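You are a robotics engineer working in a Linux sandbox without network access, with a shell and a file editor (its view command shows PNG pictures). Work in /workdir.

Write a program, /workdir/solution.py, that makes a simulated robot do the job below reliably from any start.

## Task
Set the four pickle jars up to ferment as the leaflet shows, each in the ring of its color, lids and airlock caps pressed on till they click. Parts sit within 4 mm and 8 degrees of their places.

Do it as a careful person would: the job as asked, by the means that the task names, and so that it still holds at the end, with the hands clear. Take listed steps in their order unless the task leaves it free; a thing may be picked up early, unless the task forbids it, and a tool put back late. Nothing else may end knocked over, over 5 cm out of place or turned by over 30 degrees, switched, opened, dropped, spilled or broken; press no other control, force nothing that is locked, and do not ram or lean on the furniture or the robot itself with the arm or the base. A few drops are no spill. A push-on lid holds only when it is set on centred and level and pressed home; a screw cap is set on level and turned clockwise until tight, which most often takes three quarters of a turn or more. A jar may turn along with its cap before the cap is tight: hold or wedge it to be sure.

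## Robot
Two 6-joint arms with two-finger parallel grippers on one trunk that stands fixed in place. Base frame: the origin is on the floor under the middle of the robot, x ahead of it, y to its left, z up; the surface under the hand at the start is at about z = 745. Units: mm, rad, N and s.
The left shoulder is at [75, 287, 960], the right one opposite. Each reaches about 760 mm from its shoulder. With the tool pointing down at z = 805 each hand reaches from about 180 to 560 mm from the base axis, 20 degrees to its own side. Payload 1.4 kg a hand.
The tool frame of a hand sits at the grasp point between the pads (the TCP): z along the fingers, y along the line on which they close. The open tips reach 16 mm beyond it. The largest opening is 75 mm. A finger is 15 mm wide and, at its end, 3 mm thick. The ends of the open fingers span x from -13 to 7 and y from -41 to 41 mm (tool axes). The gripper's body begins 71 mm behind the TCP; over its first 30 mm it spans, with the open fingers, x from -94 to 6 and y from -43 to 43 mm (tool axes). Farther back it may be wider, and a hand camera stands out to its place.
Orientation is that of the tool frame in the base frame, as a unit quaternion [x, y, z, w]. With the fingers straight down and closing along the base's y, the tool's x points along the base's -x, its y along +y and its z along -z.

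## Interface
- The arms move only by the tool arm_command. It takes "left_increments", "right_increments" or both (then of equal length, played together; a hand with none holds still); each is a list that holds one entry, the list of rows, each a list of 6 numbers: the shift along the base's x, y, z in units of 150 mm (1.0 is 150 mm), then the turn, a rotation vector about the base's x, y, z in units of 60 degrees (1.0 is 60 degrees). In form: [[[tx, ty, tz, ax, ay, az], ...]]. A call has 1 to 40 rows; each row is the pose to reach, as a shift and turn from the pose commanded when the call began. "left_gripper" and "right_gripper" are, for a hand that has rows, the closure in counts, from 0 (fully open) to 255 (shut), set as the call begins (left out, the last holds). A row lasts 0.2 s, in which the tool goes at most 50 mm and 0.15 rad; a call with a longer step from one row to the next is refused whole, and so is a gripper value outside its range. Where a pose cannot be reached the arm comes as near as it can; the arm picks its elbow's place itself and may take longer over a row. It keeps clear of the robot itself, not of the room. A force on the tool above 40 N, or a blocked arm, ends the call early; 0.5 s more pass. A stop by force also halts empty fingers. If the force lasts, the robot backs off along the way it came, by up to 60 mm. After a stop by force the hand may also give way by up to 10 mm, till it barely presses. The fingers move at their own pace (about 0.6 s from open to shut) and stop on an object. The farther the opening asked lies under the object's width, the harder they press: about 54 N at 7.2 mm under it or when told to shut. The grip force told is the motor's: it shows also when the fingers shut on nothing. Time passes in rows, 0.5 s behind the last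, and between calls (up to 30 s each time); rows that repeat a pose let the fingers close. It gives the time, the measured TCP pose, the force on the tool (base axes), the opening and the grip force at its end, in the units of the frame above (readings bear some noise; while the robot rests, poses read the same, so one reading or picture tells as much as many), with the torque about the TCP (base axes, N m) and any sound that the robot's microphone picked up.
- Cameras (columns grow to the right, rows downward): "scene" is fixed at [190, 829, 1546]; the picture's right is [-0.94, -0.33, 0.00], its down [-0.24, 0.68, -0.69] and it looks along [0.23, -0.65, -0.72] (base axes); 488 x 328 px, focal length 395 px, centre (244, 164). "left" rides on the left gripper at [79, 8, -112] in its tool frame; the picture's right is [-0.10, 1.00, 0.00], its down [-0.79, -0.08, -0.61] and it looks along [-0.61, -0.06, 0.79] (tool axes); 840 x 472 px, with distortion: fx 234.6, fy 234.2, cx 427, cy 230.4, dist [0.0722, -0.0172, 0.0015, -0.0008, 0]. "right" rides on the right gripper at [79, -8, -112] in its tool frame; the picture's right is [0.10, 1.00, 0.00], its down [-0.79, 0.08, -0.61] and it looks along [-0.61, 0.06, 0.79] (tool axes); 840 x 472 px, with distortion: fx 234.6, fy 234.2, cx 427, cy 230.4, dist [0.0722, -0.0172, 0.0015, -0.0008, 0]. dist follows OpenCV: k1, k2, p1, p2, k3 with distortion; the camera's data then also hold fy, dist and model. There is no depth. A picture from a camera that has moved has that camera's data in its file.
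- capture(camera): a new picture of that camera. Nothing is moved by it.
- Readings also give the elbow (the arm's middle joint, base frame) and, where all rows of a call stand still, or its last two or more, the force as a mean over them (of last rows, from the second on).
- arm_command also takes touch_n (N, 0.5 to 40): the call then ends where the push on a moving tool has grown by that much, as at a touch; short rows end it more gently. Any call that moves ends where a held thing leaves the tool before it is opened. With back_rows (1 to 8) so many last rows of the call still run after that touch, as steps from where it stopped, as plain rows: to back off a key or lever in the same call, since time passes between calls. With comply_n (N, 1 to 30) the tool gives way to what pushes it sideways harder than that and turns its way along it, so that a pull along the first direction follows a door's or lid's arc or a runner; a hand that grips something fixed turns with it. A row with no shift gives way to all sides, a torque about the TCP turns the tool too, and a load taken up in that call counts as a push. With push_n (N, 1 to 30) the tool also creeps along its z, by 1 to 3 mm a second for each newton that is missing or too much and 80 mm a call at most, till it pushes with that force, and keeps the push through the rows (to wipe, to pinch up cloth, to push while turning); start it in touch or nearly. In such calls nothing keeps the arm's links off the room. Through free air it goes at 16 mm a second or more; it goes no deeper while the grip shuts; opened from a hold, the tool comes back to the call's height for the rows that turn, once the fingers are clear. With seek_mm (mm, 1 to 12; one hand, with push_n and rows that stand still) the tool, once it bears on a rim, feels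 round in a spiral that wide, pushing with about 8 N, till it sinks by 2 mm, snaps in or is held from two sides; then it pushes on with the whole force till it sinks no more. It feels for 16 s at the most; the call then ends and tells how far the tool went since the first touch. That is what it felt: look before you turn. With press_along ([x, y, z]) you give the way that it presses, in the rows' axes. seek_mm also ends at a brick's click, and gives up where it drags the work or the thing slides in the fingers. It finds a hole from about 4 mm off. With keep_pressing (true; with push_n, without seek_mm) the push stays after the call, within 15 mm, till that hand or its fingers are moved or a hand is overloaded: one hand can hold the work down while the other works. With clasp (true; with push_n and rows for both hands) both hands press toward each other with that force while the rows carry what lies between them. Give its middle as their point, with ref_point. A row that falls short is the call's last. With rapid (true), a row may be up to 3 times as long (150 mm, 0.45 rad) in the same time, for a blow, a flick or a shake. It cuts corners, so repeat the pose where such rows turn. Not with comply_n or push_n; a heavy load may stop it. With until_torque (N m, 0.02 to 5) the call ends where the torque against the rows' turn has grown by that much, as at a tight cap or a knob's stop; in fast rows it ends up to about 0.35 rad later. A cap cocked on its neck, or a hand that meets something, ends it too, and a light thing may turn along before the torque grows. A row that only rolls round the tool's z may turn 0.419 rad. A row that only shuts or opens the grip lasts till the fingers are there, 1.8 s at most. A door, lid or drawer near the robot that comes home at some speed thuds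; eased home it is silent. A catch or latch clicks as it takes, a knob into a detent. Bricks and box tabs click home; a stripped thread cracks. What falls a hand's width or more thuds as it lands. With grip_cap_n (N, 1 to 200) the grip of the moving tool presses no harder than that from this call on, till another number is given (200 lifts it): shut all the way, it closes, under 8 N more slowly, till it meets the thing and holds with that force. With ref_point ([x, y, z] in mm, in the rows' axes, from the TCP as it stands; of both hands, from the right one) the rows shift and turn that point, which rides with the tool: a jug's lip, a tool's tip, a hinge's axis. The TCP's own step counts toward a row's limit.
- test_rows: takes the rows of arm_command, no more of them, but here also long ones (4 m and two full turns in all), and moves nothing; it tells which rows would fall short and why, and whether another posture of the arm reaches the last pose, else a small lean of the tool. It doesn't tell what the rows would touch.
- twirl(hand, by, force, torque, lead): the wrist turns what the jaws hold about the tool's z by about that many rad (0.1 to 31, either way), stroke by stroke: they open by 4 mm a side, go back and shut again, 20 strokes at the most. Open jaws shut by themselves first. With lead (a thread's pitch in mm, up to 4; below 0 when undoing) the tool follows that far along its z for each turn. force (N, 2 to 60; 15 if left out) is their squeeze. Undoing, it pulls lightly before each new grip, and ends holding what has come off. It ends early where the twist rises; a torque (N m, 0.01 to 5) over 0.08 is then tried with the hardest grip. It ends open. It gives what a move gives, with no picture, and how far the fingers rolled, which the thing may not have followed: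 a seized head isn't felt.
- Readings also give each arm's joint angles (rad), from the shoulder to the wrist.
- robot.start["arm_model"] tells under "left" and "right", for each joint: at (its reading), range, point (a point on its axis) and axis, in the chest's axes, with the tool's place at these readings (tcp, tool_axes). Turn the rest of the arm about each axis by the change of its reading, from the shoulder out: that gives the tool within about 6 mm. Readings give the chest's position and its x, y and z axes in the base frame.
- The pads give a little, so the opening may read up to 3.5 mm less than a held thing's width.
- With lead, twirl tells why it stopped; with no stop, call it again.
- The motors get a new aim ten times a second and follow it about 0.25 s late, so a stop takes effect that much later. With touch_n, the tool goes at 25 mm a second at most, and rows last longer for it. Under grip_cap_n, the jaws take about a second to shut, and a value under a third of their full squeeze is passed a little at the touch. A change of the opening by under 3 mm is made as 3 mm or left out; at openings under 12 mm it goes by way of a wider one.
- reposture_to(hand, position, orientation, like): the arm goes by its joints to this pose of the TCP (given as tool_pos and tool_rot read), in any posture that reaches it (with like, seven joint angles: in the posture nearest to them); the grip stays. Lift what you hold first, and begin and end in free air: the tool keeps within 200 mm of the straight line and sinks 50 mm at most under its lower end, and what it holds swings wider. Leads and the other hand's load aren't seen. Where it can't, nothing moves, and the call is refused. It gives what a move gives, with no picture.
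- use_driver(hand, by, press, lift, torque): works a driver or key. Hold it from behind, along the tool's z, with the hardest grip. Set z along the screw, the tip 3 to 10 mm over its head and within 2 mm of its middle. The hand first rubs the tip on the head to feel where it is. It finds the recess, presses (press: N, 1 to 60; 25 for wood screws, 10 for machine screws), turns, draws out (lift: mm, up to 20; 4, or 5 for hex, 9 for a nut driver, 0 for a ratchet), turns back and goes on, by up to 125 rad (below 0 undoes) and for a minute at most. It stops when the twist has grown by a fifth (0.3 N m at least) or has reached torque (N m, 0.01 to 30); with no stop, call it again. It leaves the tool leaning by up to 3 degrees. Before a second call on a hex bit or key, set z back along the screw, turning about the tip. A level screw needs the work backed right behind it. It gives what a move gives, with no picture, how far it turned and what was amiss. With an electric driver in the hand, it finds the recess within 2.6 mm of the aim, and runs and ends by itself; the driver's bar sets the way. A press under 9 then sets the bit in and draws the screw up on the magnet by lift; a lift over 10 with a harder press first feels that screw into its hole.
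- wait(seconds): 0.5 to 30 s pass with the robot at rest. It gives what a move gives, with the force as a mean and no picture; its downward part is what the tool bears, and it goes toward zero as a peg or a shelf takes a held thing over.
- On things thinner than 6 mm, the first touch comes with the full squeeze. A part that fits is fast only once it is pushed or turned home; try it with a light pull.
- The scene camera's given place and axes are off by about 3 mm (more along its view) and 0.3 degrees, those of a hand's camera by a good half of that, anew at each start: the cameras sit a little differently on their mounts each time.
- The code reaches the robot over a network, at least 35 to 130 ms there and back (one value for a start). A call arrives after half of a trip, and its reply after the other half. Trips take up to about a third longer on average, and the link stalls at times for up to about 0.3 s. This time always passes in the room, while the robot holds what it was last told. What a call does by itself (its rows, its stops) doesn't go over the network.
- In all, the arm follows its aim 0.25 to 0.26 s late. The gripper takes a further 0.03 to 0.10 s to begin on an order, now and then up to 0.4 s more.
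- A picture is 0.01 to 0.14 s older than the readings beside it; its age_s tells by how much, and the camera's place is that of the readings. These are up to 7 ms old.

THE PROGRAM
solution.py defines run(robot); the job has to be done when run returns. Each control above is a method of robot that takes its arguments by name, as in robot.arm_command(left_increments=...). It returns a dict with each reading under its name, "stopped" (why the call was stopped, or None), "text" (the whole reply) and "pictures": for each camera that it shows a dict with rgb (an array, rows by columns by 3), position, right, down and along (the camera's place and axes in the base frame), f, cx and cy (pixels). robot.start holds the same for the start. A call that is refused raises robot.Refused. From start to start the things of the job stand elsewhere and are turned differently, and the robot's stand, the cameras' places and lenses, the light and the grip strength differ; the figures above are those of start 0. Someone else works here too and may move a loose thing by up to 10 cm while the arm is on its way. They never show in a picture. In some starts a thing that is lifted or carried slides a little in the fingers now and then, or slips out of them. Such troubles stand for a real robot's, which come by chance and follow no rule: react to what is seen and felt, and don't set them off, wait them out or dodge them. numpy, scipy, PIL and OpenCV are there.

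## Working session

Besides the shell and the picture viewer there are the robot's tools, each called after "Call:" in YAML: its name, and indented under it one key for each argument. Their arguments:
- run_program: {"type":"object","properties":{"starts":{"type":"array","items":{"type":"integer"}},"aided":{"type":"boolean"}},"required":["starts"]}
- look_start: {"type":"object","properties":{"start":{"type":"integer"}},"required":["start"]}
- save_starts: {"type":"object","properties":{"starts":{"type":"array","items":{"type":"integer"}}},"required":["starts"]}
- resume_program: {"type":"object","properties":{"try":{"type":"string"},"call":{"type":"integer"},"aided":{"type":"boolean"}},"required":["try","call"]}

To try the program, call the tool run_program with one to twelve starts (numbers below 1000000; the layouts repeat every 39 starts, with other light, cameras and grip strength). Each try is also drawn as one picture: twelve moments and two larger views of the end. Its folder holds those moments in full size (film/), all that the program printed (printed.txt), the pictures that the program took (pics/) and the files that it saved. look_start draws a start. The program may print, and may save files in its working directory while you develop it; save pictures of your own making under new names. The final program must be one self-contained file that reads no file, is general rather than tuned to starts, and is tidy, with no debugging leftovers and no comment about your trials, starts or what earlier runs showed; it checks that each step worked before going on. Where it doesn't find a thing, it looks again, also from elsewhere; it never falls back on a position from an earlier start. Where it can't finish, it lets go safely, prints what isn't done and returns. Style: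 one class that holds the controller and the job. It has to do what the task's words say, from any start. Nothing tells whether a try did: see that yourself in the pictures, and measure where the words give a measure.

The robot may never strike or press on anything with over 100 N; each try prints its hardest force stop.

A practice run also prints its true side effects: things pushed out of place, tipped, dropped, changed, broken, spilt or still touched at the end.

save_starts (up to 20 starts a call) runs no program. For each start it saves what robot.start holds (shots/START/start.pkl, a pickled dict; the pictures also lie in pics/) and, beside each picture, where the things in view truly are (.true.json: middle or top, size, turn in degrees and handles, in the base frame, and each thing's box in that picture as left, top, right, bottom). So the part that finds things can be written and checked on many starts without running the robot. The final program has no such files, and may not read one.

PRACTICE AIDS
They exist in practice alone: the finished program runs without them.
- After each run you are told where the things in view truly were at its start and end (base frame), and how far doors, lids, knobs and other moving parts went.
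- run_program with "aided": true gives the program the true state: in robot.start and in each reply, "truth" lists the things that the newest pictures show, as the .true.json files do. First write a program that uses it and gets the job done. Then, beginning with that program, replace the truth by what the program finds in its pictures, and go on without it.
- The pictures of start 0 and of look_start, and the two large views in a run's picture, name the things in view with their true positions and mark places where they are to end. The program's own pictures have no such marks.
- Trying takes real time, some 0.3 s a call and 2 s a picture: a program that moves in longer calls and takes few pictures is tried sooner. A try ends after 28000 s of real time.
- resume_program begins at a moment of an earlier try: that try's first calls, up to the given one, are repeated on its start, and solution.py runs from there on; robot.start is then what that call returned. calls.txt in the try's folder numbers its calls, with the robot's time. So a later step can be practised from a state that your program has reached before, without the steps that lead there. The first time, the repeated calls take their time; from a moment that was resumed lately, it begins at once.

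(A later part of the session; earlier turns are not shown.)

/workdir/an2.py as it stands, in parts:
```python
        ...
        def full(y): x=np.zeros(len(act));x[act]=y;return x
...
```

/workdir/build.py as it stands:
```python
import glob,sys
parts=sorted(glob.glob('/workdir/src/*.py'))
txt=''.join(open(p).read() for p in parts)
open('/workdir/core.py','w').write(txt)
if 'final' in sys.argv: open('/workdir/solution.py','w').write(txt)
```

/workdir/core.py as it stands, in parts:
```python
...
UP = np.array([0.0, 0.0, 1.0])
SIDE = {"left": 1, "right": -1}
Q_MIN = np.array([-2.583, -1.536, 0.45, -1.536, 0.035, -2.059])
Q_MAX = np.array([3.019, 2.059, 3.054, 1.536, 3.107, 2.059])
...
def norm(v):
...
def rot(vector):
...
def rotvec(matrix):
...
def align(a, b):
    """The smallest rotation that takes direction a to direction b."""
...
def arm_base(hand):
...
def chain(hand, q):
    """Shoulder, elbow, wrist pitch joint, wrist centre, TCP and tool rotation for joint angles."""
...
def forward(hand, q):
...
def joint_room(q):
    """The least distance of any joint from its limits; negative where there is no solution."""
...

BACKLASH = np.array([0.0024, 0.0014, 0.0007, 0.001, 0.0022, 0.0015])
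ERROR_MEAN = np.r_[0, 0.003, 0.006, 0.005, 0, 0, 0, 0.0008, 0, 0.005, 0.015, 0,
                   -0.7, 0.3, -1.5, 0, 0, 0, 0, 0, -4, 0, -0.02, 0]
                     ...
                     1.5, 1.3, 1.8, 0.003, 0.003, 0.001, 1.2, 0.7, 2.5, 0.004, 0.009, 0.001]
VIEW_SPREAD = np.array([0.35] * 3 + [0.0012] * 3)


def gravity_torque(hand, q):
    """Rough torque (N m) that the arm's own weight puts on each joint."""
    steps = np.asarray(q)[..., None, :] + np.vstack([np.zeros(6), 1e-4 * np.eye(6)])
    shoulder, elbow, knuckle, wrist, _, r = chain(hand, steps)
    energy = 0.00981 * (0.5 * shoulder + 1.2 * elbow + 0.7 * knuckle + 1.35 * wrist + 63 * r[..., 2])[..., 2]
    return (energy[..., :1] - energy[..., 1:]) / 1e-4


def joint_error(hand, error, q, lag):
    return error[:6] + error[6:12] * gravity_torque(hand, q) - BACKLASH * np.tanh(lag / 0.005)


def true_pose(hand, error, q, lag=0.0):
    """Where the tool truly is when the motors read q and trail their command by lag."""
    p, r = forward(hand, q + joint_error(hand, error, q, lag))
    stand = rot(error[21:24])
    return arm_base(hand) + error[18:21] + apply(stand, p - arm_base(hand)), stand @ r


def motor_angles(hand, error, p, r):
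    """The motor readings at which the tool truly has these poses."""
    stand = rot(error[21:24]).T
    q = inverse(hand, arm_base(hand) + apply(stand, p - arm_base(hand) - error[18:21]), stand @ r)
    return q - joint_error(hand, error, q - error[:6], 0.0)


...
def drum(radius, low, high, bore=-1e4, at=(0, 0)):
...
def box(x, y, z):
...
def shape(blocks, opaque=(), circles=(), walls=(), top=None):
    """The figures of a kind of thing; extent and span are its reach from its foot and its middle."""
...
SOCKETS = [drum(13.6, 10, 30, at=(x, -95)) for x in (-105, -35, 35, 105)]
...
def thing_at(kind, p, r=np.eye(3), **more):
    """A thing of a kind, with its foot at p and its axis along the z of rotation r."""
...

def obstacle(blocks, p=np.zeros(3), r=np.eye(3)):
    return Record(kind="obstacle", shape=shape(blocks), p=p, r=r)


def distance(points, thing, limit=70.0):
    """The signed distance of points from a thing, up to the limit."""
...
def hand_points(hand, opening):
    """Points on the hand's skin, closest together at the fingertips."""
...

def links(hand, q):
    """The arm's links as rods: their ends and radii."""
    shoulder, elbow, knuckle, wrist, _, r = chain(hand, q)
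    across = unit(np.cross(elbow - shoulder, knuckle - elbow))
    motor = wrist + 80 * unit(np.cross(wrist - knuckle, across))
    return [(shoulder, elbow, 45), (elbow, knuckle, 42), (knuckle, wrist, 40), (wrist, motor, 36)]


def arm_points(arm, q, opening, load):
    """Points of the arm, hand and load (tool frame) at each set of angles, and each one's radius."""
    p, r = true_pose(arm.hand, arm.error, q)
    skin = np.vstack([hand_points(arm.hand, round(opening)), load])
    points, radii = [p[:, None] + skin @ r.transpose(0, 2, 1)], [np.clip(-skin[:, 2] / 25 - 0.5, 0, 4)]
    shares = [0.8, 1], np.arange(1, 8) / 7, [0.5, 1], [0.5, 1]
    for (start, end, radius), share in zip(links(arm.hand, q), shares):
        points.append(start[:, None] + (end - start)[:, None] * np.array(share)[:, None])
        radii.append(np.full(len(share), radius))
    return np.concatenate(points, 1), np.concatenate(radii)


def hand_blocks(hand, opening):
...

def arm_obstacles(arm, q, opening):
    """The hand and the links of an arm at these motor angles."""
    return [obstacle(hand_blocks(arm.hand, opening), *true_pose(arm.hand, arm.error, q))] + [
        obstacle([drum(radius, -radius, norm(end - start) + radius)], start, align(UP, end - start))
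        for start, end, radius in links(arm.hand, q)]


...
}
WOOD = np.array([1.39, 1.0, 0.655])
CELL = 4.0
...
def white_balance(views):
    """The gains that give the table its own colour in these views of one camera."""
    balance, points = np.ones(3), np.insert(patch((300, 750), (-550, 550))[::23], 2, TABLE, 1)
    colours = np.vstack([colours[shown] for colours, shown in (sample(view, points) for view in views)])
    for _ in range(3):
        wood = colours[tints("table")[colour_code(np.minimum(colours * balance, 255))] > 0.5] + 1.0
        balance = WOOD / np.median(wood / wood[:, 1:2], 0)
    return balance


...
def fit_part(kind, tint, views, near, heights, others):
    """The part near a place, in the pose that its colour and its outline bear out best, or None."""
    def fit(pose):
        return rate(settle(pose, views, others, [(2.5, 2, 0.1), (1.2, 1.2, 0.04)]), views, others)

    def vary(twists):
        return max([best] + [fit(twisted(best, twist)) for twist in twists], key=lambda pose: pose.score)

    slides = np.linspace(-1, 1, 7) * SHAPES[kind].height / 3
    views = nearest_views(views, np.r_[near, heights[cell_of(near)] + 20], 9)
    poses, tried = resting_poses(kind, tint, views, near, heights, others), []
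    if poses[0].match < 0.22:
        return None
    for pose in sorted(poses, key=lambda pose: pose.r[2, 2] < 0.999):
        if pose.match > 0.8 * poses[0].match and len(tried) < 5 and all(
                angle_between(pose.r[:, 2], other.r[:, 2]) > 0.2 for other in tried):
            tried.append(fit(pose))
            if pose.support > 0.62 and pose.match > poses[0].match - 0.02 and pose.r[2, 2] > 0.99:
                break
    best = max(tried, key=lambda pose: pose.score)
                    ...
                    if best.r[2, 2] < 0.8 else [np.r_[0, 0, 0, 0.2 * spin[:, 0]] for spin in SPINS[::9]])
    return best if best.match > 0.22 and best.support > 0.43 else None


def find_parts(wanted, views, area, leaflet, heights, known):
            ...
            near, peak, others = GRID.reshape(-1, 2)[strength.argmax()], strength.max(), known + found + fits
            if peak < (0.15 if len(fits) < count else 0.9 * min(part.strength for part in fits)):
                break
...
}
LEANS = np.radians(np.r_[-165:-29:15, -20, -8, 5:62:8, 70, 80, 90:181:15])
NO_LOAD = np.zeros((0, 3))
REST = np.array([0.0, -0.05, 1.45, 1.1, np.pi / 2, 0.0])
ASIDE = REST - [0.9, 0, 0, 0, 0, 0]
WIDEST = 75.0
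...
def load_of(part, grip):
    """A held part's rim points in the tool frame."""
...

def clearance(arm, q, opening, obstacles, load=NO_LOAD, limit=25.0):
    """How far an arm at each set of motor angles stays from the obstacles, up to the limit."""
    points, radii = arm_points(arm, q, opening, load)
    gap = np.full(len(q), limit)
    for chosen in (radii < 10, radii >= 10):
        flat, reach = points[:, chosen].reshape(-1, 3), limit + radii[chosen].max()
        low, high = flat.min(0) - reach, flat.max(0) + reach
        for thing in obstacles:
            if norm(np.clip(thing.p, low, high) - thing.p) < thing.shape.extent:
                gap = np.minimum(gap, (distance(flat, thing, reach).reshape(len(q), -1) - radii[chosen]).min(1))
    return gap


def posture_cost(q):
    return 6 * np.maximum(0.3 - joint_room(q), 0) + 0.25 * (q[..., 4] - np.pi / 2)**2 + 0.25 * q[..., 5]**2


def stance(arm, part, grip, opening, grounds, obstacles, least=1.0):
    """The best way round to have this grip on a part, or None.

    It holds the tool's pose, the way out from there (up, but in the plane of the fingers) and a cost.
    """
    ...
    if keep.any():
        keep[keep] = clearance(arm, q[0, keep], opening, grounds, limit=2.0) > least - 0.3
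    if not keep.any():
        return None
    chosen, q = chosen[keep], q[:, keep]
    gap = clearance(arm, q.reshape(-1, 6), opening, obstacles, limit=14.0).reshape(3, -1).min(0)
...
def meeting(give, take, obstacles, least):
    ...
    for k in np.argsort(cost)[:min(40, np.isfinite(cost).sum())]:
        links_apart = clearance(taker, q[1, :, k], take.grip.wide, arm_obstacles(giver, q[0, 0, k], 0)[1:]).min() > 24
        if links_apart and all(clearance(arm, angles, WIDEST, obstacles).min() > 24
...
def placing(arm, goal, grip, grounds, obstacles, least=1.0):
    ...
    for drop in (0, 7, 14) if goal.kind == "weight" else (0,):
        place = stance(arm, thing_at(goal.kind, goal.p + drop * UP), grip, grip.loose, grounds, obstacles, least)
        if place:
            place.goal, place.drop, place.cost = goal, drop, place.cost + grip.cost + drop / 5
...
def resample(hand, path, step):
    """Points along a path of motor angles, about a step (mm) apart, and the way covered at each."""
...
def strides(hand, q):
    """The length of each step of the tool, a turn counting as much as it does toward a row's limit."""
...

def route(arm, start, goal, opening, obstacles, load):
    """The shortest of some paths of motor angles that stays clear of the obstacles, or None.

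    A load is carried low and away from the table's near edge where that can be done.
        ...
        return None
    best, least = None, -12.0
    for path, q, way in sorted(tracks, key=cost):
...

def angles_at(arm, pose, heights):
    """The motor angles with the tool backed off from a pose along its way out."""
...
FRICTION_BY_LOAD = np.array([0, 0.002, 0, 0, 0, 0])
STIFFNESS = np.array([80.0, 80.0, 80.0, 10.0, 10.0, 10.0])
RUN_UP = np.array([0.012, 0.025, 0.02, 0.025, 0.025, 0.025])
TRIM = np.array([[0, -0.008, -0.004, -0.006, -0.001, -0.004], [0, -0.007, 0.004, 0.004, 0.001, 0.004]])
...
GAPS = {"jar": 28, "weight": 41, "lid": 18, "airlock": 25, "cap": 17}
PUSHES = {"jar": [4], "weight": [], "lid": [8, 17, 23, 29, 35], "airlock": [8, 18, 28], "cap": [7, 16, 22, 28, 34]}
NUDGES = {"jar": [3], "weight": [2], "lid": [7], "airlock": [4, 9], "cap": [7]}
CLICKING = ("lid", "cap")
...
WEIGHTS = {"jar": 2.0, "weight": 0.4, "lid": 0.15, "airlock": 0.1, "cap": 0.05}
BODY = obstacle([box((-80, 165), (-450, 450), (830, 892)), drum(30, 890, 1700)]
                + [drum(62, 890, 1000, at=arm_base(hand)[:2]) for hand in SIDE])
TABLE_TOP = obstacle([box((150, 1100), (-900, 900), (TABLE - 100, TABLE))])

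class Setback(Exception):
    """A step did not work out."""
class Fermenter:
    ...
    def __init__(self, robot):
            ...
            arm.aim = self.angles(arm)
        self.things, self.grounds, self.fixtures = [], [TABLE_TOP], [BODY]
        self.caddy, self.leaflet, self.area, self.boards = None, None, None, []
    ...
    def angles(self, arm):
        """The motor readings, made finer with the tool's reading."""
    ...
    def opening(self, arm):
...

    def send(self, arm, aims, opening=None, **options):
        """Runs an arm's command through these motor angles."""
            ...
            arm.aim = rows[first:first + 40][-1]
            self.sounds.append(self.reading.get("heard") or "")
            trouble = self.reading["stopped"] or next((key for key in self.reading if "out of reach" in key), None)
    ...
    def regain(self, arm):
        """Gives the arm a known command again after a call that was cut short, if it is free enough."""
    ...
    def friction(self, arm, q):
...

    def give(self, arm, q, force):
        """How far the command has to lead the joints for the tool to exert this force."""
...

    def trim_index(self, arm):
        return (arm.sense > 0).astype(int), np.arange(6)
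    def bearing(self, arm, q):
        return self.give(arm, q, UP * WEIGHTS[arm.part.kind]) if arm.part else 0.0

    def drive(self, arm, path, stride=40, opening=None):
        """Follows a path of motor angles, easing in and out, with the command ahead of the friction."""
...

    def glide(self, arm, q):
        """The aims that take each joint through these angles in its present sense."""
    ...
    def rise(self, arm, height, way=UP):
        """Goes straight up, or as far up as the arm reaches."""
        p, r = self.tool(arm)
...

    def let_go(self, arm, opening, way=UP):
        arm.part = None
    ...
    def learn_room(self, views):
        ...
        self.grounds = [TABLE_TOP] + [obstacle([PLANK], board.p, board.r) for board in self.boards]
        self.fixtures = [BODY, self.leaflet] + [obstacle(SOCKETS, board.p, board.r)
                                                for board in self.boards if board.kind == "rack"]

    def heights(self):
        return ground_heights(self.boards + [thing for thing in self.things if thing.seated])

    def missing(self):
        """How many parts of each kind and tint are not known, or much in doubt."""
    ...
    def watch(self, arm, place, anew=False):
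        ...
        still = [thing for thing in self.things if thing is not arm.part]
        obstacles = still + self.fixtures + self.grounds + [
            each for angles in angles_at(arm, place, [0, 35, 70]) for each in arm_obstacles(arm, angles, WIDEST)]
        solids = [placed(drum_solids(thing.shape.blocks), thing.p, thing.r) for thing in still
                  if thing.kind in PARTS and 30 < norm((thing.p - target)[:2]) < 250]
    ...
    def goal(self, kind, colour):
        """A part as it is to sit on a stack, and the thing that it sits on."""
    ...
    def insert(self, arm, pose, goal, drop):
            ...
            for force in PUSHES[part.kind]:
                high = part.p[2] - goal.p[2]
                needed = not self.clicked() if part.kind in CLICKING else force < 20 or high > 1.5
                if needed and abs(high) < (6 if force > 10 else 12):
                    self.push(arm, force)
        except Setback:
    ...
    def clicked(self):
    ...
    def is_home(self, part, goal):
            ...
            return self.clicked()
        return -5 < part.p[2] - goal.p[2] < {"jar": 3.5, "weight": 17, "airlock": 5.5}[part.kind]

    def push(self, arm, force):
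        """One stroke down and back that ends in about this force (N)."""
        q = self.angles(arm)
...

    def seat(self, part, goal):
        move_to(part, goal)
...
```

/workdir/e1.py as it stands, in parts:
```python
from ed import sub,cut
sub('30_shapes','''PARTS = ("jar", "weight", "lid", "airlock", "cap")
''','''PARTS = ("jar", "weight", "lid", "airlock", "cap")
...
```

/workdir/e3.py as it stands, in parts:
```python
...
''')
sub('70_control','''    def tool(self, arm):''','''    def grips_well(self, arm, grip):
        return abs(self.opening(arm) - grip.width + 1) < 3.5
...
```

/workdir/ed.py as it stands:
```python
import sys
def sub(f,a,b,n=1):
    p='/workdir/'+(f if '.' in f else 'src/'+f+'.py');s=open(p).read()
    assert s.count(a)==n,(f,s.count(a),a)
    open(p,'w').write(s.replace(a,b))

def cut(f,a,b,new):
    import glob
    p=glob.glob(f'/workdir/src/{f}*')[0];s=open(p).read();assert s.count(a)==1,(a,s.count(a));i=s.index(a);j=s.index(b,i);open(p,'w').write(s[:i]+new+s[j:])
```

View /workdir/v/a.png

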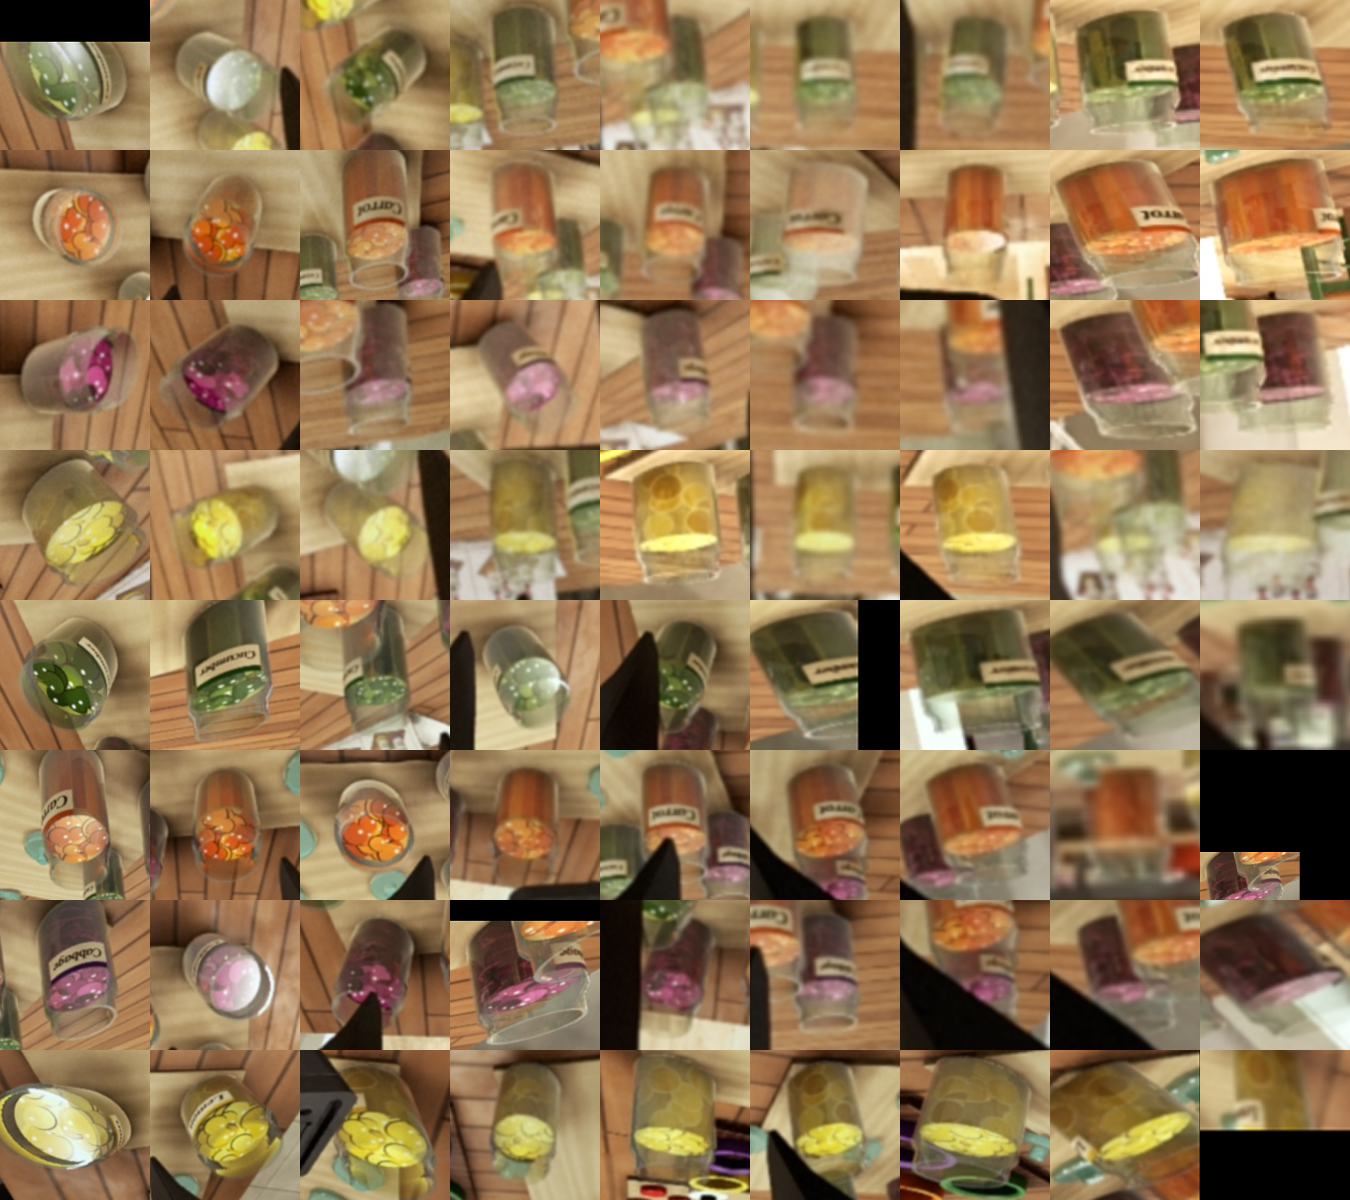

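```bash
cd /workdir; cp -r src /tmp/src_031; cat > /tmp/e.py <<'EOF'
from ed import sub, cut
# --- true geometry of the whole arm
cut('20_calib','def true_pose(','def motor_angles','''def true_chain(hand, error, q, lag=0.0):
    """Where the joints and the tool truly are when the motors read q and trail their command by lag."""
    *points, r = chain(hand, q + joint_error(hand, error, q, lag))
    stand = rot(error[21:24])
    return *(arm_base(hand) + error[18:21] + (np.array(points) - arm_base(hand)) @ stand.T), stand @ r


def true_pose(hand, error, q, lag=0.0):
    return true_chain(hand, error, q, lag)[4:]


''')
sub('20_calib','''VIEW_SPREAD = np''','''NO_ERROR = 0 * ERROR_MEAN
VIEW_SPREAD = np''')
cut('20_calib','def gravity_torque','def joint_error','''def tool_and_arm_torques(hand, q):
    """Rough torques (N m) on each joint from a newton that bears on the tool, and from the arm's own weight."""
    steps = np.asarray(q)[..., None, :] + np.vstack([np.zeros(6), 1e-4 * np.eye(6)])
    shoulder, elbow, knuckle, wrist, tool, r = chain(hand, steps)
    masses = 0.5 * shoulder + 1.2 * elbow + 0.7 * knuckle + 1.35 * wrist + 63 * r[..., 2]
    energy = np.array([tool, 9.81 * masses])[..., 2] / 1000
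    return (energy[..., :1] - energy[..., 1:]) / 1e-4


def gravity_torque(hand, q):
    return tool_and_arm_torques(hand, q)[1]


def sag(hand, q):
    """How far each joint gives for a newton that bears down on the tool."""
    return tool_and_arm_torques(hand, q)[0] / STIFFNESS


''')
sub('20_calib','''BACKLASH = np''','''STIFFNESS = np.array([80.0, 80.0, 80.0, 10.0, 10.0, 10.0])
BACKLASH = np''')
sub('70_control','''STIFFNESS = np.array([80.0, 80.0, 80.0, 10.0, 10.0, 10.0])
''','')
sub('30_shapes','''def obstacle(blocks, p=np.zeros(3), r=np.eye(3)):
    return Record(kind="obstacle", shape=shape(blocks), p=p, r=r)
''','''def obstacle(blocks, p=np.zeros(3), r=np.eye(3), kind="obstacle"):
    return Record(kind=kind, shape=shape(blocks), p=p, r=r)
''')
sub('30_shapes','''def links(hand, q):
    """The arm's links as rods: their ends and radii."""
    shoulder, elbow, knuckle, wrist, _, r = chain(hand, q)
''','''def links(hand, error, q):
    """The arm's links as rods: their ends and radii."""
    shoulder, elbow, knuckle, wrist = true_chain(hand, error, q)[:4]
''')
sub('30_shapes','''def arm_points(arm, q, opening, load):''','''def arm_points(hand, error, q, opening, load):''')
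sub('30_shapes','''    p, r = true_pose(arm.hand, arm.error, q)
    skin = np.vstack([hand_points(arm.hand, round(opening)), load])''','''    p, r = true_pose(hand, error, q)
    skin = np.vstack([hand_points(hand, round(opening)), load])''')
sub('30_shapes','''zip(links(arm.hand, q), shares)''','''zip(links(hand, error, q), shares)''')
s=open('src/30_shapes.py').read();i=s.index('def arm_obstacles')
open('src/30_shapes.py','w').write(s[:i]+'''def arm_obstacles(arm, q, opening, kinds=("obstacle", "keep-out")):
    """The hand and the links of an arm at these motor angles: as they are, and as the motors have them."""
    models = [(kind, NO_ERROR if kind == "keep-out" else arm.error) for kind in kinds]
    hands = [obstacle(hand_blocks(arm.hand, opening), *true_pose(arm.hand, error, q), kind) for kind, error in models]
    return hands + [obstacle([drum(radius, -radius, norm(end - start) + radius)], start, align(UP, end - start), kind)
                    for kind, error in models for start, end, radius in links(arm.hand, error, q)]


BODY = [obstacle([box((-80, 165), (-450, 450), (830, 892)), drum(30, 890, 1700)]
                 + [drum(62, 890, 1000, at=arm_base(hand)[:2]) for hand in SIDE], kind=kind)
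        for kind in ("obstacle", "keep-out")]


''')
cut('70_control','BODY = obstacle','TABLE_TOP','')
sub('70_control','[TABLE_TOP], [BODY]','[TABLE_TOP], BODY')
sub('75_look','''        self.fixtures = [BODY, self.leaflet] + [obstacle(SOCKETS, board.p, board.r)
                                                for board in self.boards if board.kind == "rack"]''','''        self.fixtures = [*BODY, self.leaflet] + [obstacle(SOCKETS, board.p, board.r)
                                                 for board in self.boards if board.kind == "rack"]''')
cut('60_plan','def clearance(','def posture_cost','''def clearance(arm, q, opening, obstacles, load=NO_LOAD, limit=25.0):
    """How far an arm at each set of motor angles stays from the obstacles, up to the limit.

    The robot refuses to enter keep-outs. It goes by its motors for that, and they need less of a margin.
    """
    gap = np.full(len(q), limit)
    for keep_out in {thing.kind == "keep-out" for thing in obstacles}:
        points, radii = arm_points(arm.hand, NO_ERROR if keep_out else arm.error, q, opening, load)
        for chosen in (radii < 10, radii >= 10):
            flat, reach = points[:, chosen].reshape(-1, 3), limit + radii[chosen].max()
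            low, high = flat.min(0) - reach, flat.max(0) + reach
            for thing in obstacles:
                if (thing.kind == "keep-out") == keep_out and norm(
                        np.clip(thing.p, low, high) - thing.p) < thing.shape.extent:
                    gaps = distance(flat, thing, reach).reshape(len(q), -1) - radii[chosen]
                    gap = np.minimum(gap, gaps.min(1) + 12 * keep_out)
    return gap


''')
sub('60_plan','''def stance(arm, part, grip, opening, grounds, obstacles, least=1.0):
    """The best way round to have this grip on a part, or None.
''','''def stance(arm, part, grip, opening, grounds, obstacles, least=1.0, force=0):
    """The best way round to have this grip on a part and press it down with a force (N), or None.
''')
sub('60_plan','''    if not keep.any():
        return None
    chosen, q = chosen[keep], q[:, keep]''','''    if keep.any() and force:
        pressed = q[0, keep] + force * sag(arm.hand, q[0, keep])
        keep[keep] = (joint_room(pressed) > -0.02) & (clearance(arm, pressed, opening, BODY[1:]) > 5)
    if not keep.any():
        return None
    chosen, q = chosen[keep], q[:, keep]''')
sub('60_plan','''        place = stance(arm, thing_at(goal.kind, goal.p + drop * UP), grip, grip.loose, grounds, obstacles, least)
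''','''        place = stance(arm, thing_at(goal.kind, goal.p + drop * UP), grip, grip.loose, grounds, obstacles, least,
                       FORCES[goal.kind])
''')
sub('60_plan','''LEANS = np''','''FORCES = {"jar": 0, "weight": 0, "lid": 25, "airlock": 11, "cap": 24}
LEANS = np''')
sub('60_plan','''arm_obstacles(giver, q[0, 0, k], 0)[1:]''','''arm_obstacles(giver, q[0, 0, k], 0)[2:]''')
sub('60_plan','''def route(arm, start, goal, opening, obstacles, load):
    """The shortest of some paths of motor angles that stays clear of the obstacles, or None.
''','''def route(arm, start, goal, opening, obstacles, load, permitted):
    """The shortest of some paths of motor angles that is permitted and stays clear of the obstacles, or None.
''')
cut('60_plan','''    best, least = None, -12.0''','''def angles_at''','''    tight = []
    for path, q, way in sorted(tracks, key=cost):
        needed = np.minimum(np.minimum(ends[0] + 0.3 * way, ends[1] + 0.3 * (way[-1] - way)), 24)
        lack = (needed - clearance(arm, q, opening, obstacles, load)).max()
        if lack <= 0 and permitted(path):
            return path
        if 0 < lack < 12:
            tight.append((lack, path))
    return next((path for _, path in sorted(tight, key=lambda each: each[0]) if permitted(path)), None)


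''')
# --- controller
cut('70_control','    def send(','''            self.sounds.append''','''    def rows(self, arm, aims):
        """An arm's present command and these motor angles, with as many in between as a row's limit asks."""
        rows = [arm.aim]
        for aim in np.clip(aims, Q_MIN + 0.02, Q_MAX - 0.02):
            count = 1
            while strides(arm.hand, np.linspace(rows[-1], aim, count + 1)).max() > 48:
                count += 1
            rows += list(np.linspace(rows[-1], aim, count + 1)[1:])
        return np.array(rows)

    def increments(self, arm, rows):
        p, r = forward(arm.hand, rows)
        steps = np.hstack([(p[1:] - p[0]) / 150, rotvec(r[1:] @ r[0].T) / (np.pi / 3)])
        return {arm.hand + "_increments": [steps.tolist()]}

    def permits(self, arm, aims):
        """Whether the robot would take an arm's command through these motor angles."""
        rows = self.rows(arm, aims)
        rows = rows[np.linspace(0, len(rows) - 1, min(len(rows), 41)).round().astype(int)]
        reply = self.robot.test_rows(**self.increments(arm, rows))
        self.sounds.append(reply.get("heard") or "")
        return "fall short" not in reply["text"]

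    def send(self, arm, aims, opening=None):
        """Runs an arm's command through these motor angles."""
        rows, options = self.rows(arm, aims), {}
        if opening is not None:
            options[arm.hand + "_gripper"] = round(255 * (1 - np.clip(opening / WIDEST, 0, 1)))
        for first in range(1, len(rows), 40):
            self.reading = self.robot.arm_command(**self.increments(arm, rows[first - 1:first + 40]), **options)
            arm.aim = rows[first:first + 40][-1]
''')
cut('70_control','    def give(','    def trim_index','')
sub('70_control','''        return self.give(arm, q, UP * WEIGHTS[arm.part.kind]) if arm.part else 0.0''','''        return -WEIGHTS[arm.part.kind] * sag(arm.hand, q) if arm.part else 0.0''')
cut('70_control','    def drive(','    def glide(','''    def eased(self, arm, path, stride):
        """The aims that follow a path of motor angles, easing in and out, ahead of the friction."""
        q, way = resample(arm.hand, path, 2)
        time = np.linspace(0, 1, 4 + int(1.25 * way[-1] / stride))
        q = q[np.rint((0.5 * time + 0.5 * time**2 * (3 - 2 * time)) * (len(q) - 1)).astype(int)]
        lead = self.friction(arm, q[1:]) * np.tanh(np.diff(q, axis=0) / 0.002)
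        aims = q[1:] + lead + self.bearing(arm, q[-1])
        return [*aims, aims[-1], aims[-1]]

    def travel(self, arm, goal, opening=None, urgent=True):
        """Goes through free air to these motor angles; if urgent, the other arm makes way as far as it has to."""
        load, other = load_of(arm.part, arm.grip) if arm.part else NO_LOAD, self.other(arm)
        width, stride = opening or self.opening(arm), 30 if arm.part else 42
        if not joint_room(goal) > 0:
            raise Setback("out of reach")
        retreats = [REST, ASIDE] if urgent and (goal is REST or not other.part) else []
        while True:
            room = clearance(arm, goal[None], width, arm_obstacles(other, self.angles(other), WIDEST), load)[0]
            path = (room > 22 or not retreats) and route(
                arm, self.angles(arm), goal, width, self.obstacles(arm) + self.grounds, load,
                lambda path: self.permits(arm, self.eased(arm, path, stride)))
            if path:
                break
            if not retreats:
                raise Setback(f"the {arm.hand} arm has no free way")
            self.travel(other, retreats.pop(0), urgent=False)
        self.send(arm, self.eased(arm, path, stride), opening)
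        if arm.adrift and goal is REST:
            self.regain(arm)

''')
cut('70_control','''        """Goes straight up, or''','    def let_go','''        """Goes straight up, or as far up as the arm reaches and the robot permits."""
        p, r = self.tool(arm)
        q = angles_at(arm, Record(p=p, r=r, way=way), np.linspace(0, height, 9)[1:])
        q = q[joint_room(q) > 0.03]
        for count in range(len(q), 0, -1):
            aims = self.eased(arm, [self.angles(arm), *q[:count]], 14)
            if self.permits(arm, aims):
                self.send(arm, aims)
                return

''')
cut('85_act','''        """One stroke down''','    def seat(','''        """One stroke down and back that ends in about this force (N), or in as much as the robot permits."""
        q = self.angles(arm)
        for share in np.linspace(1, 0.3, 8):
            lead = share * force * sag(arm.hand, q)
            peak = q + lead + self.friction(arm, q) * np.tanh(lead / 0.02)
            stroke = [*np.linspace(arm.aim, peak, 4)[1:], peak, peak, *np.linspace(peak, arm.aim, 3)[1:]]
            if self.permits(arm, stroke):
                self.send(arm, stroke)
                return

''')
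sub('70_control','"airlock": [8, 18, 28]','"airlock": [8, 16]')
sub('85_act','''                high = part.p[2] - goal.p[2]
                needed = not self.clicked() if part.kind in CLICKING else force < 20 or high > 1.5
                if needed and abs(high) < (6 if force > 10 else 12):
''','''                if not self.clicked() and abs(part.p[2] - goal.p[2]) < (6 if force > 10 else 12):
''')
sub('85_act','''        return -5 < part.p[2] - goal.p[2] <''','''        return -12 < part.p[2] - goal.p[2] <''')
sub('75_look','''        obstacles = still + self.fixtures + self.grounds + [
            each for angles in angles_at(arm, place, [0, 35, 70]) for each in arm_obstacles(arm, angles, WIDEST)]
''','''        stroke = angles_at(arm, place, [0, 35, 70])
        pressed = stroke[0] + FORCES[place.goal.kind] * sag(arm.hand, stroke[0])
        obstacles = [each for angles in stroke for each in arm_obstacles(arm, angles, WIDEST)]
        obstacles += still + self.fixtures + self.grounds + arm_obstacles(arm, pressed, WIDEST, ["keep-out"])
''')
# --- finding
sub('50_find','WOOD = np.array([1.39, 1.0, 0.655])','WOOD = 132 * np.array([1.39, 1.0, 0.655])')
sub('50_find','''        balance = WOOD / np.median(wood / wood[:, 1:2], 0)''','''        balance = WOOD / np.median(wood / wood[:, 1:2], 0) / np.median(wood[:, 1])''')
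sub('50_find','''The gains that give the table its own colour in''','''The gains that give the table its own colour and brightness in''')
sub('50_find','''    if poses[0].match < 0.22:''','''    if poses[0].match < 0.14:''')
sub('50_find','''best if best.match > 0.22 and best.support > 0.43 else None''','''best if best.score > 0.035 and best.support > 0.43 else None''')
sub('50_find','''(0.15 if len(fits) < count''','''(0.08 if len(fits) < count''')
sub('75_look','''                                                 for board in self.boards if board.kind == "rack"]
''','''                                                 for board in self.boards if board.kind == "rack"]
        if self.missing():
            raise Setback("not all the parts are to be seen")
''')
EOF
PYTHONPATH=. python3 /tmp/e.py && python3 build.py && python3 -c "import core" && grep -n "give(\|drive(\|jacobian(\|BODY" core.py; awk 'length>120{print FILENAME": "FNR": "length}' src/*.py; cat t63.py | head -30
```

```text
127:def jacobian(hand, q):
524:BODY = [obstacle([box((-80, 165), (-450, 450), (830, 892)), drum(30, 890, 1700)]
1189:        keep[keep] = (joint_room(pressed) > -0.02) & (clearance(arm, pressed, opening, BODY[1:]) > 5)
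1345:        self.things, self.grounds, self.fixtures = [], [TABLE_TOP], BODY
1359:        slope = jacobian(arm.hand, q)[:3]
1598:        self.fixtures = [*BODY, self.leaflet] + [obstacle(SOCKETS, board.p, board.r)
# carry paths: rise above the higher end, retreat toward the robot
from sn import *
import glob,re,core,collections
S=collections.defaultdict(list)
for run in [r[5:] for r in sorted(glob.glob('runs/030_start*'))][::int(sys.argv[1])]:
    seen=set()
    for l in open(f'runs/{run}/log.txt'):
        m=re.match(r'(\d+) DELIVER (\w+) (\w+)',l)
        if not m or (m[2],m[3]) in seen: continue
        seen.add((m[2],m[3]));f=load(run,m[1]);a=f.holder()
        if f.tool(a)[0][2]>960: continue
        plan=f.plan(f.goal(m[2],m[3]),False)
        if not plan or plan.meeting: continue
        goal=angles_at(a,plan.place,GAPS[m[2]]-plan.place.drop+APPROACH);t=time.time()
        ob=[t for t in f.things if t is not a.part]+f.fixtures+f.grounds
        path=route(a,f.angles(a),goal,f.opening(a),ob,load_of(a.part,a.grip));t=time.time()-t
        q,way=resample(a.hand,path,5);p=forward(a.hand,q)[0]
        S[m[2]].append([p[:,2].max()-p[[0,-1],2].max(),p[[0,-1],0].min()-p[:,0].min(),way[-1],clearance(a,q[8:-8],f.opening(a),ob,load_of(a.part,a.grip)).min() if len(q)>16 else 25,t])
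for k,v in S.items(): v=np.array(v);print(k,len(v),'mean',v.mean(0),'max',v.max(0),'minclear',v[:,3].min().round())
```

```bash
cd /workdir && ls && wc -l src/* && cat build.py && cat stub.py && cat dev2.py
```

```text
__pycache__
an1.py
an2.py
an3.py
an4.py
an5.py
anch.pkl
base_det.txt
build.py
cols.pkl
cols2.pkl
cols3.pkl
core.py
dev.py
dev2.py
e1.py
e2.py
e3.py
ed.py
ends.py
ends2.py
exp.py
kin.py
kin0.py
o1.txt
o2.txt
pal.py
pics
rp.py
runs
selfcol.pkl
sfm.py
shots
sn.py
solution.py
src
st.py
start0
stub.py
t1.py
t10.py
t11.py
t12.py
t13.py
t14.py
t15.py
t16.py
t17.py
t18.py
t19.py
t2.py
t20.py
t21.py
t22.py
t23.py
t24.py
t25.py
t26.py
t27.py
t28.py
t29.py
t3.py
t30.py
t31.py
t32.py
t33.py
t34.py
t35.py
t36.py
t37.py
t38.py
t39.py
t4.py
t40.py
t41.py
t42.py
t43.py
t44.py
t45.py
t46.py
t47.py
t48.py
t49.py
t5.py
t50.py
t51.py
t52.py
t53.py
t54.py
t55.py
t56.py
t57.py
t58.py
t59.py
t6.py
t60.py
t61.py
t62.py
t63.py
t64.py
t65.py
t66.py
t67.py
t68.py
t7.py
t8.py
t9.py
tl.py
truthlib.py
v
w25.pkl
    15 src/00_head.py
   138 src/10_geo.py
   172 src/20_calib.py
   203 src/30_shapes.py
   211 src/40_fit.py
   365 src/50_find.py
   202 src/60_plan.py
   247 src/70_control.py
   215 src/75_look.py
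    63 src/80_job.py
   207 src/85_act.py
     2 src/99_run.py
  2040 total
import glob,sys
parts=sorted(glob.glob('/workdir/src/*.py'))
txt=''.join(open(p).read() for p in parts)
open('/workdir/core.py','w').write(txt)
if 'final' in sys.argv: open('/workdir/solution.py','w').write(txt)
import sys
sys.path.insert(0,'/workdir')
import dev2
def run(robot): dev2.go(robot)
# dev harness: logs + snapshots round the real program
import core,pickle,time,sys,os,traceback,copy
from core import *
np.set_printoptions(precision=1,suppress=True,linewidth=200)
lean=lambda g:np.degrees(np.arctan2(np.sign(g.r[:,2]@-np.cross(g.r[:,1],UP)*-1)*np.hypot(*g.r[:2,2]),-g.r[2,2]))
class R:
    def __init__(s,r,n=0): s.r=r;s.n=n;s.start=r.start;s.Refused=r.Refused;s.truth=None
    def __getattr__(s,k):
        f=getattr(s.r,k)
        def g(**a):
            x=f(**a);s.n+=1
            if x.get('truth'): s.truth=x['truth']
            return x
        return g
LOG=open('log.txt','w',buffering=1)
def log(*a): print(*a,file=LOG)
class D(Fermenter):
    def send(s,arm,aims,opening=None,**k):
        if s.drop_at is not None and arm.part and len(aims)>3:
            n=max(1,int(len(aims)*s.drop_at));s.drop_at=None;super().send(arm,aims[:n]);log('    FORCED DROP at',middle(arm.part))
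            super().send(arm,[arm.aim]*2,min(75,s.opening(arm)+12));super().send(arm,[arm.aim],0);aims=aims[n:]
        try: super().send(arm,aims,opening,**k)
        finally:
            ex={k:v for k,v in s.reading.items() if not k.startswith(('left','right','chest')) and k not in('text','truth','pictures','time_s','stops so far') and not k.startswith('stopped in') and v}
            if ex: log('    EXTRA',s.robot.n,ex)
            if s.pressing: log('      push%d z%+.1f F'%(s.force,arm.part.p[2]-s.pressing.p[2] if arm.part else 0),np.array(s.reading[arm.hand+'_ft_force']),'xy',(arm.part.p-s.pressing.p)[:2] if arm.part else 0,'tilt %.1f'%np.degrees(np.arccos(arm.part.r[2,2])) if arm.part else '')
    pressing=None;last=();hv=0
    def capture(s,arm):
        v=super().capture(arm);v.n=s.robot.n;s.last=(list(s.last)+[v])[-2:];return v
    def dump(s,name,**k):
        def sv(v): return {**{a:b for a,b in vars(v).items() if a not in('rgb','smooth','free','arms')},'png':cv2.imencode('.png',v.smooth,[16,1])[1],'free':cv2.imencode('.png',v.free)[1]}
        k['views']=[sv(v) for v in k['views']];k['truth']=s.robot.truth;pickle.dump(k,open(name+'.pkl','wb'))
    def learn_room(s,views):
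        super().learn_room(views);s.dump(f'survey{s.robot.n}',views=views,things=s.things,boards=s.boards,area=s.area);s.listing()
    def review(s,views):
        old=copy.deepcopy(s.things);super().review(views);s.dump(f'survey{s.robot.n}',views=views,things=s.things,old=old,boards=s.boards,area=s.area);s.listing()
    def listing(s):
        log('WORLD',s.robot.n,'n',len(s.things)-1,'caddy',s.caddy.p,[len(x) for x in s.stacks.values()],' '.join(f"{t.kind[0]}({middle(t)[0]:.0f},{middle(t)[1]:.0f},{middle(t)[2]:.0f};{np.degrees(np.arccos(t.r[2,2])):.0f}|{t.match*100:.0f}/{t.support*100:.0f})" for t in s.things if not t.seated))
    def snap(s): pickle.dump({**{k:v for k,v in vars(s).items() if k not in('robot','reading','last','survey')},'reading0':{k:v for k,v in s.reading.items() if k not in('pictures','truth','text')}},open(f'snap{s.robot.n}.pkl','wb'))
    def step(s,kind):
        s.snap()
        super().step(kind)
    def survey(s):
        s.snap()
        log(s.robot.n,'SURVEY',sys.exc_info()[1] or '');super().survey()
    def fetch(s,arm,part,grip,pose):
        log(s.robot.n,'TAKE' if s.holder() else 'FETCH',part.kind,arm.hand,middle(part),'tilt %.0f lean %.0f w%d h%.0f gap %.1f'%(np.degrees(np.arccos(min(1,part.r[2,2]))),lean(grip),grip.width,grip.p[2],getattr(pose,'gap',0)),'t=%.0f cpu=%.0f'%(s.reading['time_s'],time.process_time()))
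        super().fetch(arm,part,grip,pose);log('    width',s.opening(arm),'grip',arm.grip.p-grip.p if arm.part else None)
    drop_at=None;drops={}
    def deliver(s,arm,place):
        key=(arm.part.kind,sum(len(x)>PARTS.index(arm.part.kind) for x in s.stacks.values()))
        if key in s.drops: s.drop_at=s.drops.pop(key)
        log(s.robot.n,'DELIVER',arm.part.kind,place.goal.colour,arm.hand,'lean %.0f drop %d gap %.1f'%(lean(arm.grip),place.drop,place.gap));super().deliver(arm,place)
    def hover(s,arm,pose,h):
        super().hover(arm,pose,h);s.hv=s.tool(arm)[0]-pose.p-h*pose.way
    def descend(s,arm,pose,top,stop):
        super().descend(arm,pose,top,stop)
        if not s.pressing: log('    down miss',s.tool(arm)[0]-pose.p,'F',np.array(s.reading[arm.hand+'_ft_force']),'trim',arm.trim[s.trim_index(arm)]*1000,arm.sense.astype(int))
    def sight_part(s,arm,part):
        old=copy.deepcopy(s.things);o=Record(**vars(part));SH.clear()
        try: return super().sight_part(arm,part)
        finally: log('    sight',s.robot.n,middle(part)-middle(o),'%.1fdeg'%np.degrees(apart(part,o)[1]),SH,'hv',s.hv);s.dump(f'sight{s.robot.n}',views=s.last[-2 if s.holder() else -1:],old=old,things=s.things,focus=[part])
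    def sight_load(s,arm,goal):
        old=copy.deepcopy(s.things);part=arm.part;o=Record(**vars(part));g=goal.p;SH.clear()
        try: super().sight_load(arm,goal)
        finally: log('    load',s.robot.n,middle(part)-middle(o),'%.1fdeg'%np.degrees(apart(part,o)[1]),'goal',goal.p-g,'off',part.p-goal.p,'tilt %.1f'%np.degrees(np.arccos(part.r[2,2])),SH if len(SH)<3 else (SH[0],max(SH[1:-1]),SH[-1]),s.err(part,goal.base),'hv',s.hv);s.dump(f'sight{s.robot.n}',views=s.last,old=old,things=s.things,focus=[part,goal.base])
    def err(s,*things):
        if not s.robot.truth: return ''
        A=np.array([t['centre'] for t in s.robot.truth]);N=[t['name'] for t in s.robot.truth];E=[]
        for t in things:
            d=norm(A-middle(t))+1000*np.array([not n.endswith(t.kind) for n in N])
            if d.min()>25: return '?'
            E.append(middle(t)-A[d.argmin()])
        return 'ERR '+str(E[0]-E[1])
    def sits_well(s,part,colour,views):
        SH.clear();g=s.goal(part.kind,colour);ok=super().sits_well(part,colour,views);log('    sits',s.robot.n,ok,SH,FIT[0]-middle(g),'%.1fdeg'%FIT[1])
        if len(views)==2: s.dump(f'sight{s.robot.n}',views=views,things=s.things,focus=[part])
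        return ok
    def check_load(s,arm):
        old=copy.deepcopy(s.things);part=arm.part;o=Record(**vars(part));SH.clear();super().check_load(arm)
        log('    lift',s.robot.n,middle(part)-middle(o),'%.1fdeg'%np.degrees(apart(part,o)[1]),SH[:1],max(SH),len(SH));s.dump(f'sight{s.robot.n}',views=s.last[-1:],old=old,things=s.things,focus=[part])
    def push(s,arm,force):
        s.force=force
        try: super().push(arm,force)
        finally: s.force=0
    force=0
    def insert(s,arm,pose,goal,drop):
        s.pressing=goal
        try: ok=super().insert(arm,pose,goal,drop);log('    pressed',ok);return ok
        finally: s.pressing=None
    def put_down(s,arm): log(s.robot.n,'PUT DOWN');super().put_down(arm)
VERBOSE=0;SH=[];FIT=[0,0];_refit=core.refit
def refit(t,*a):
    r=_refit(t,*a);SH.append(int(r*100));FIT[:]=middle(t),np.degrees(np.arccos(min(t.r[2,2],1)));return r
core.refit=refit
def both(*a): print(*a);log('!!',*a)
core.print=both
def go(robot,snap=None,cls=D,drops=()):
    f=cls(R(robot));start=int(os.getcwd().split('start')[-1]);rs=np.random.default_rng(start)
    if start in drops: f.drops={(k,int(rs.integers(4))):rs.choice([0,0,0.3,0.5,0.7]) for k in PARTS};log('DROPS',f.drops)
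    if snap:
        run,n=snap;vars(f).update(pickle.load(open(f'/workdir/runs/{run}/snap{n}.pkl','rb')));f.robot.n=n
        sv=f.survey;first=[1]
        f.survey=lambda:(first.clear() if first else sv())
    try: f.run()
    except Exception: both(traceback.format_exc()[-900:])
    both('END',[len(x) for x in f.stacks.values()],'calls',f.robot.n,'t %.0f cpu %.0f'%(f.reading['time_s'],time.process_time()))
```

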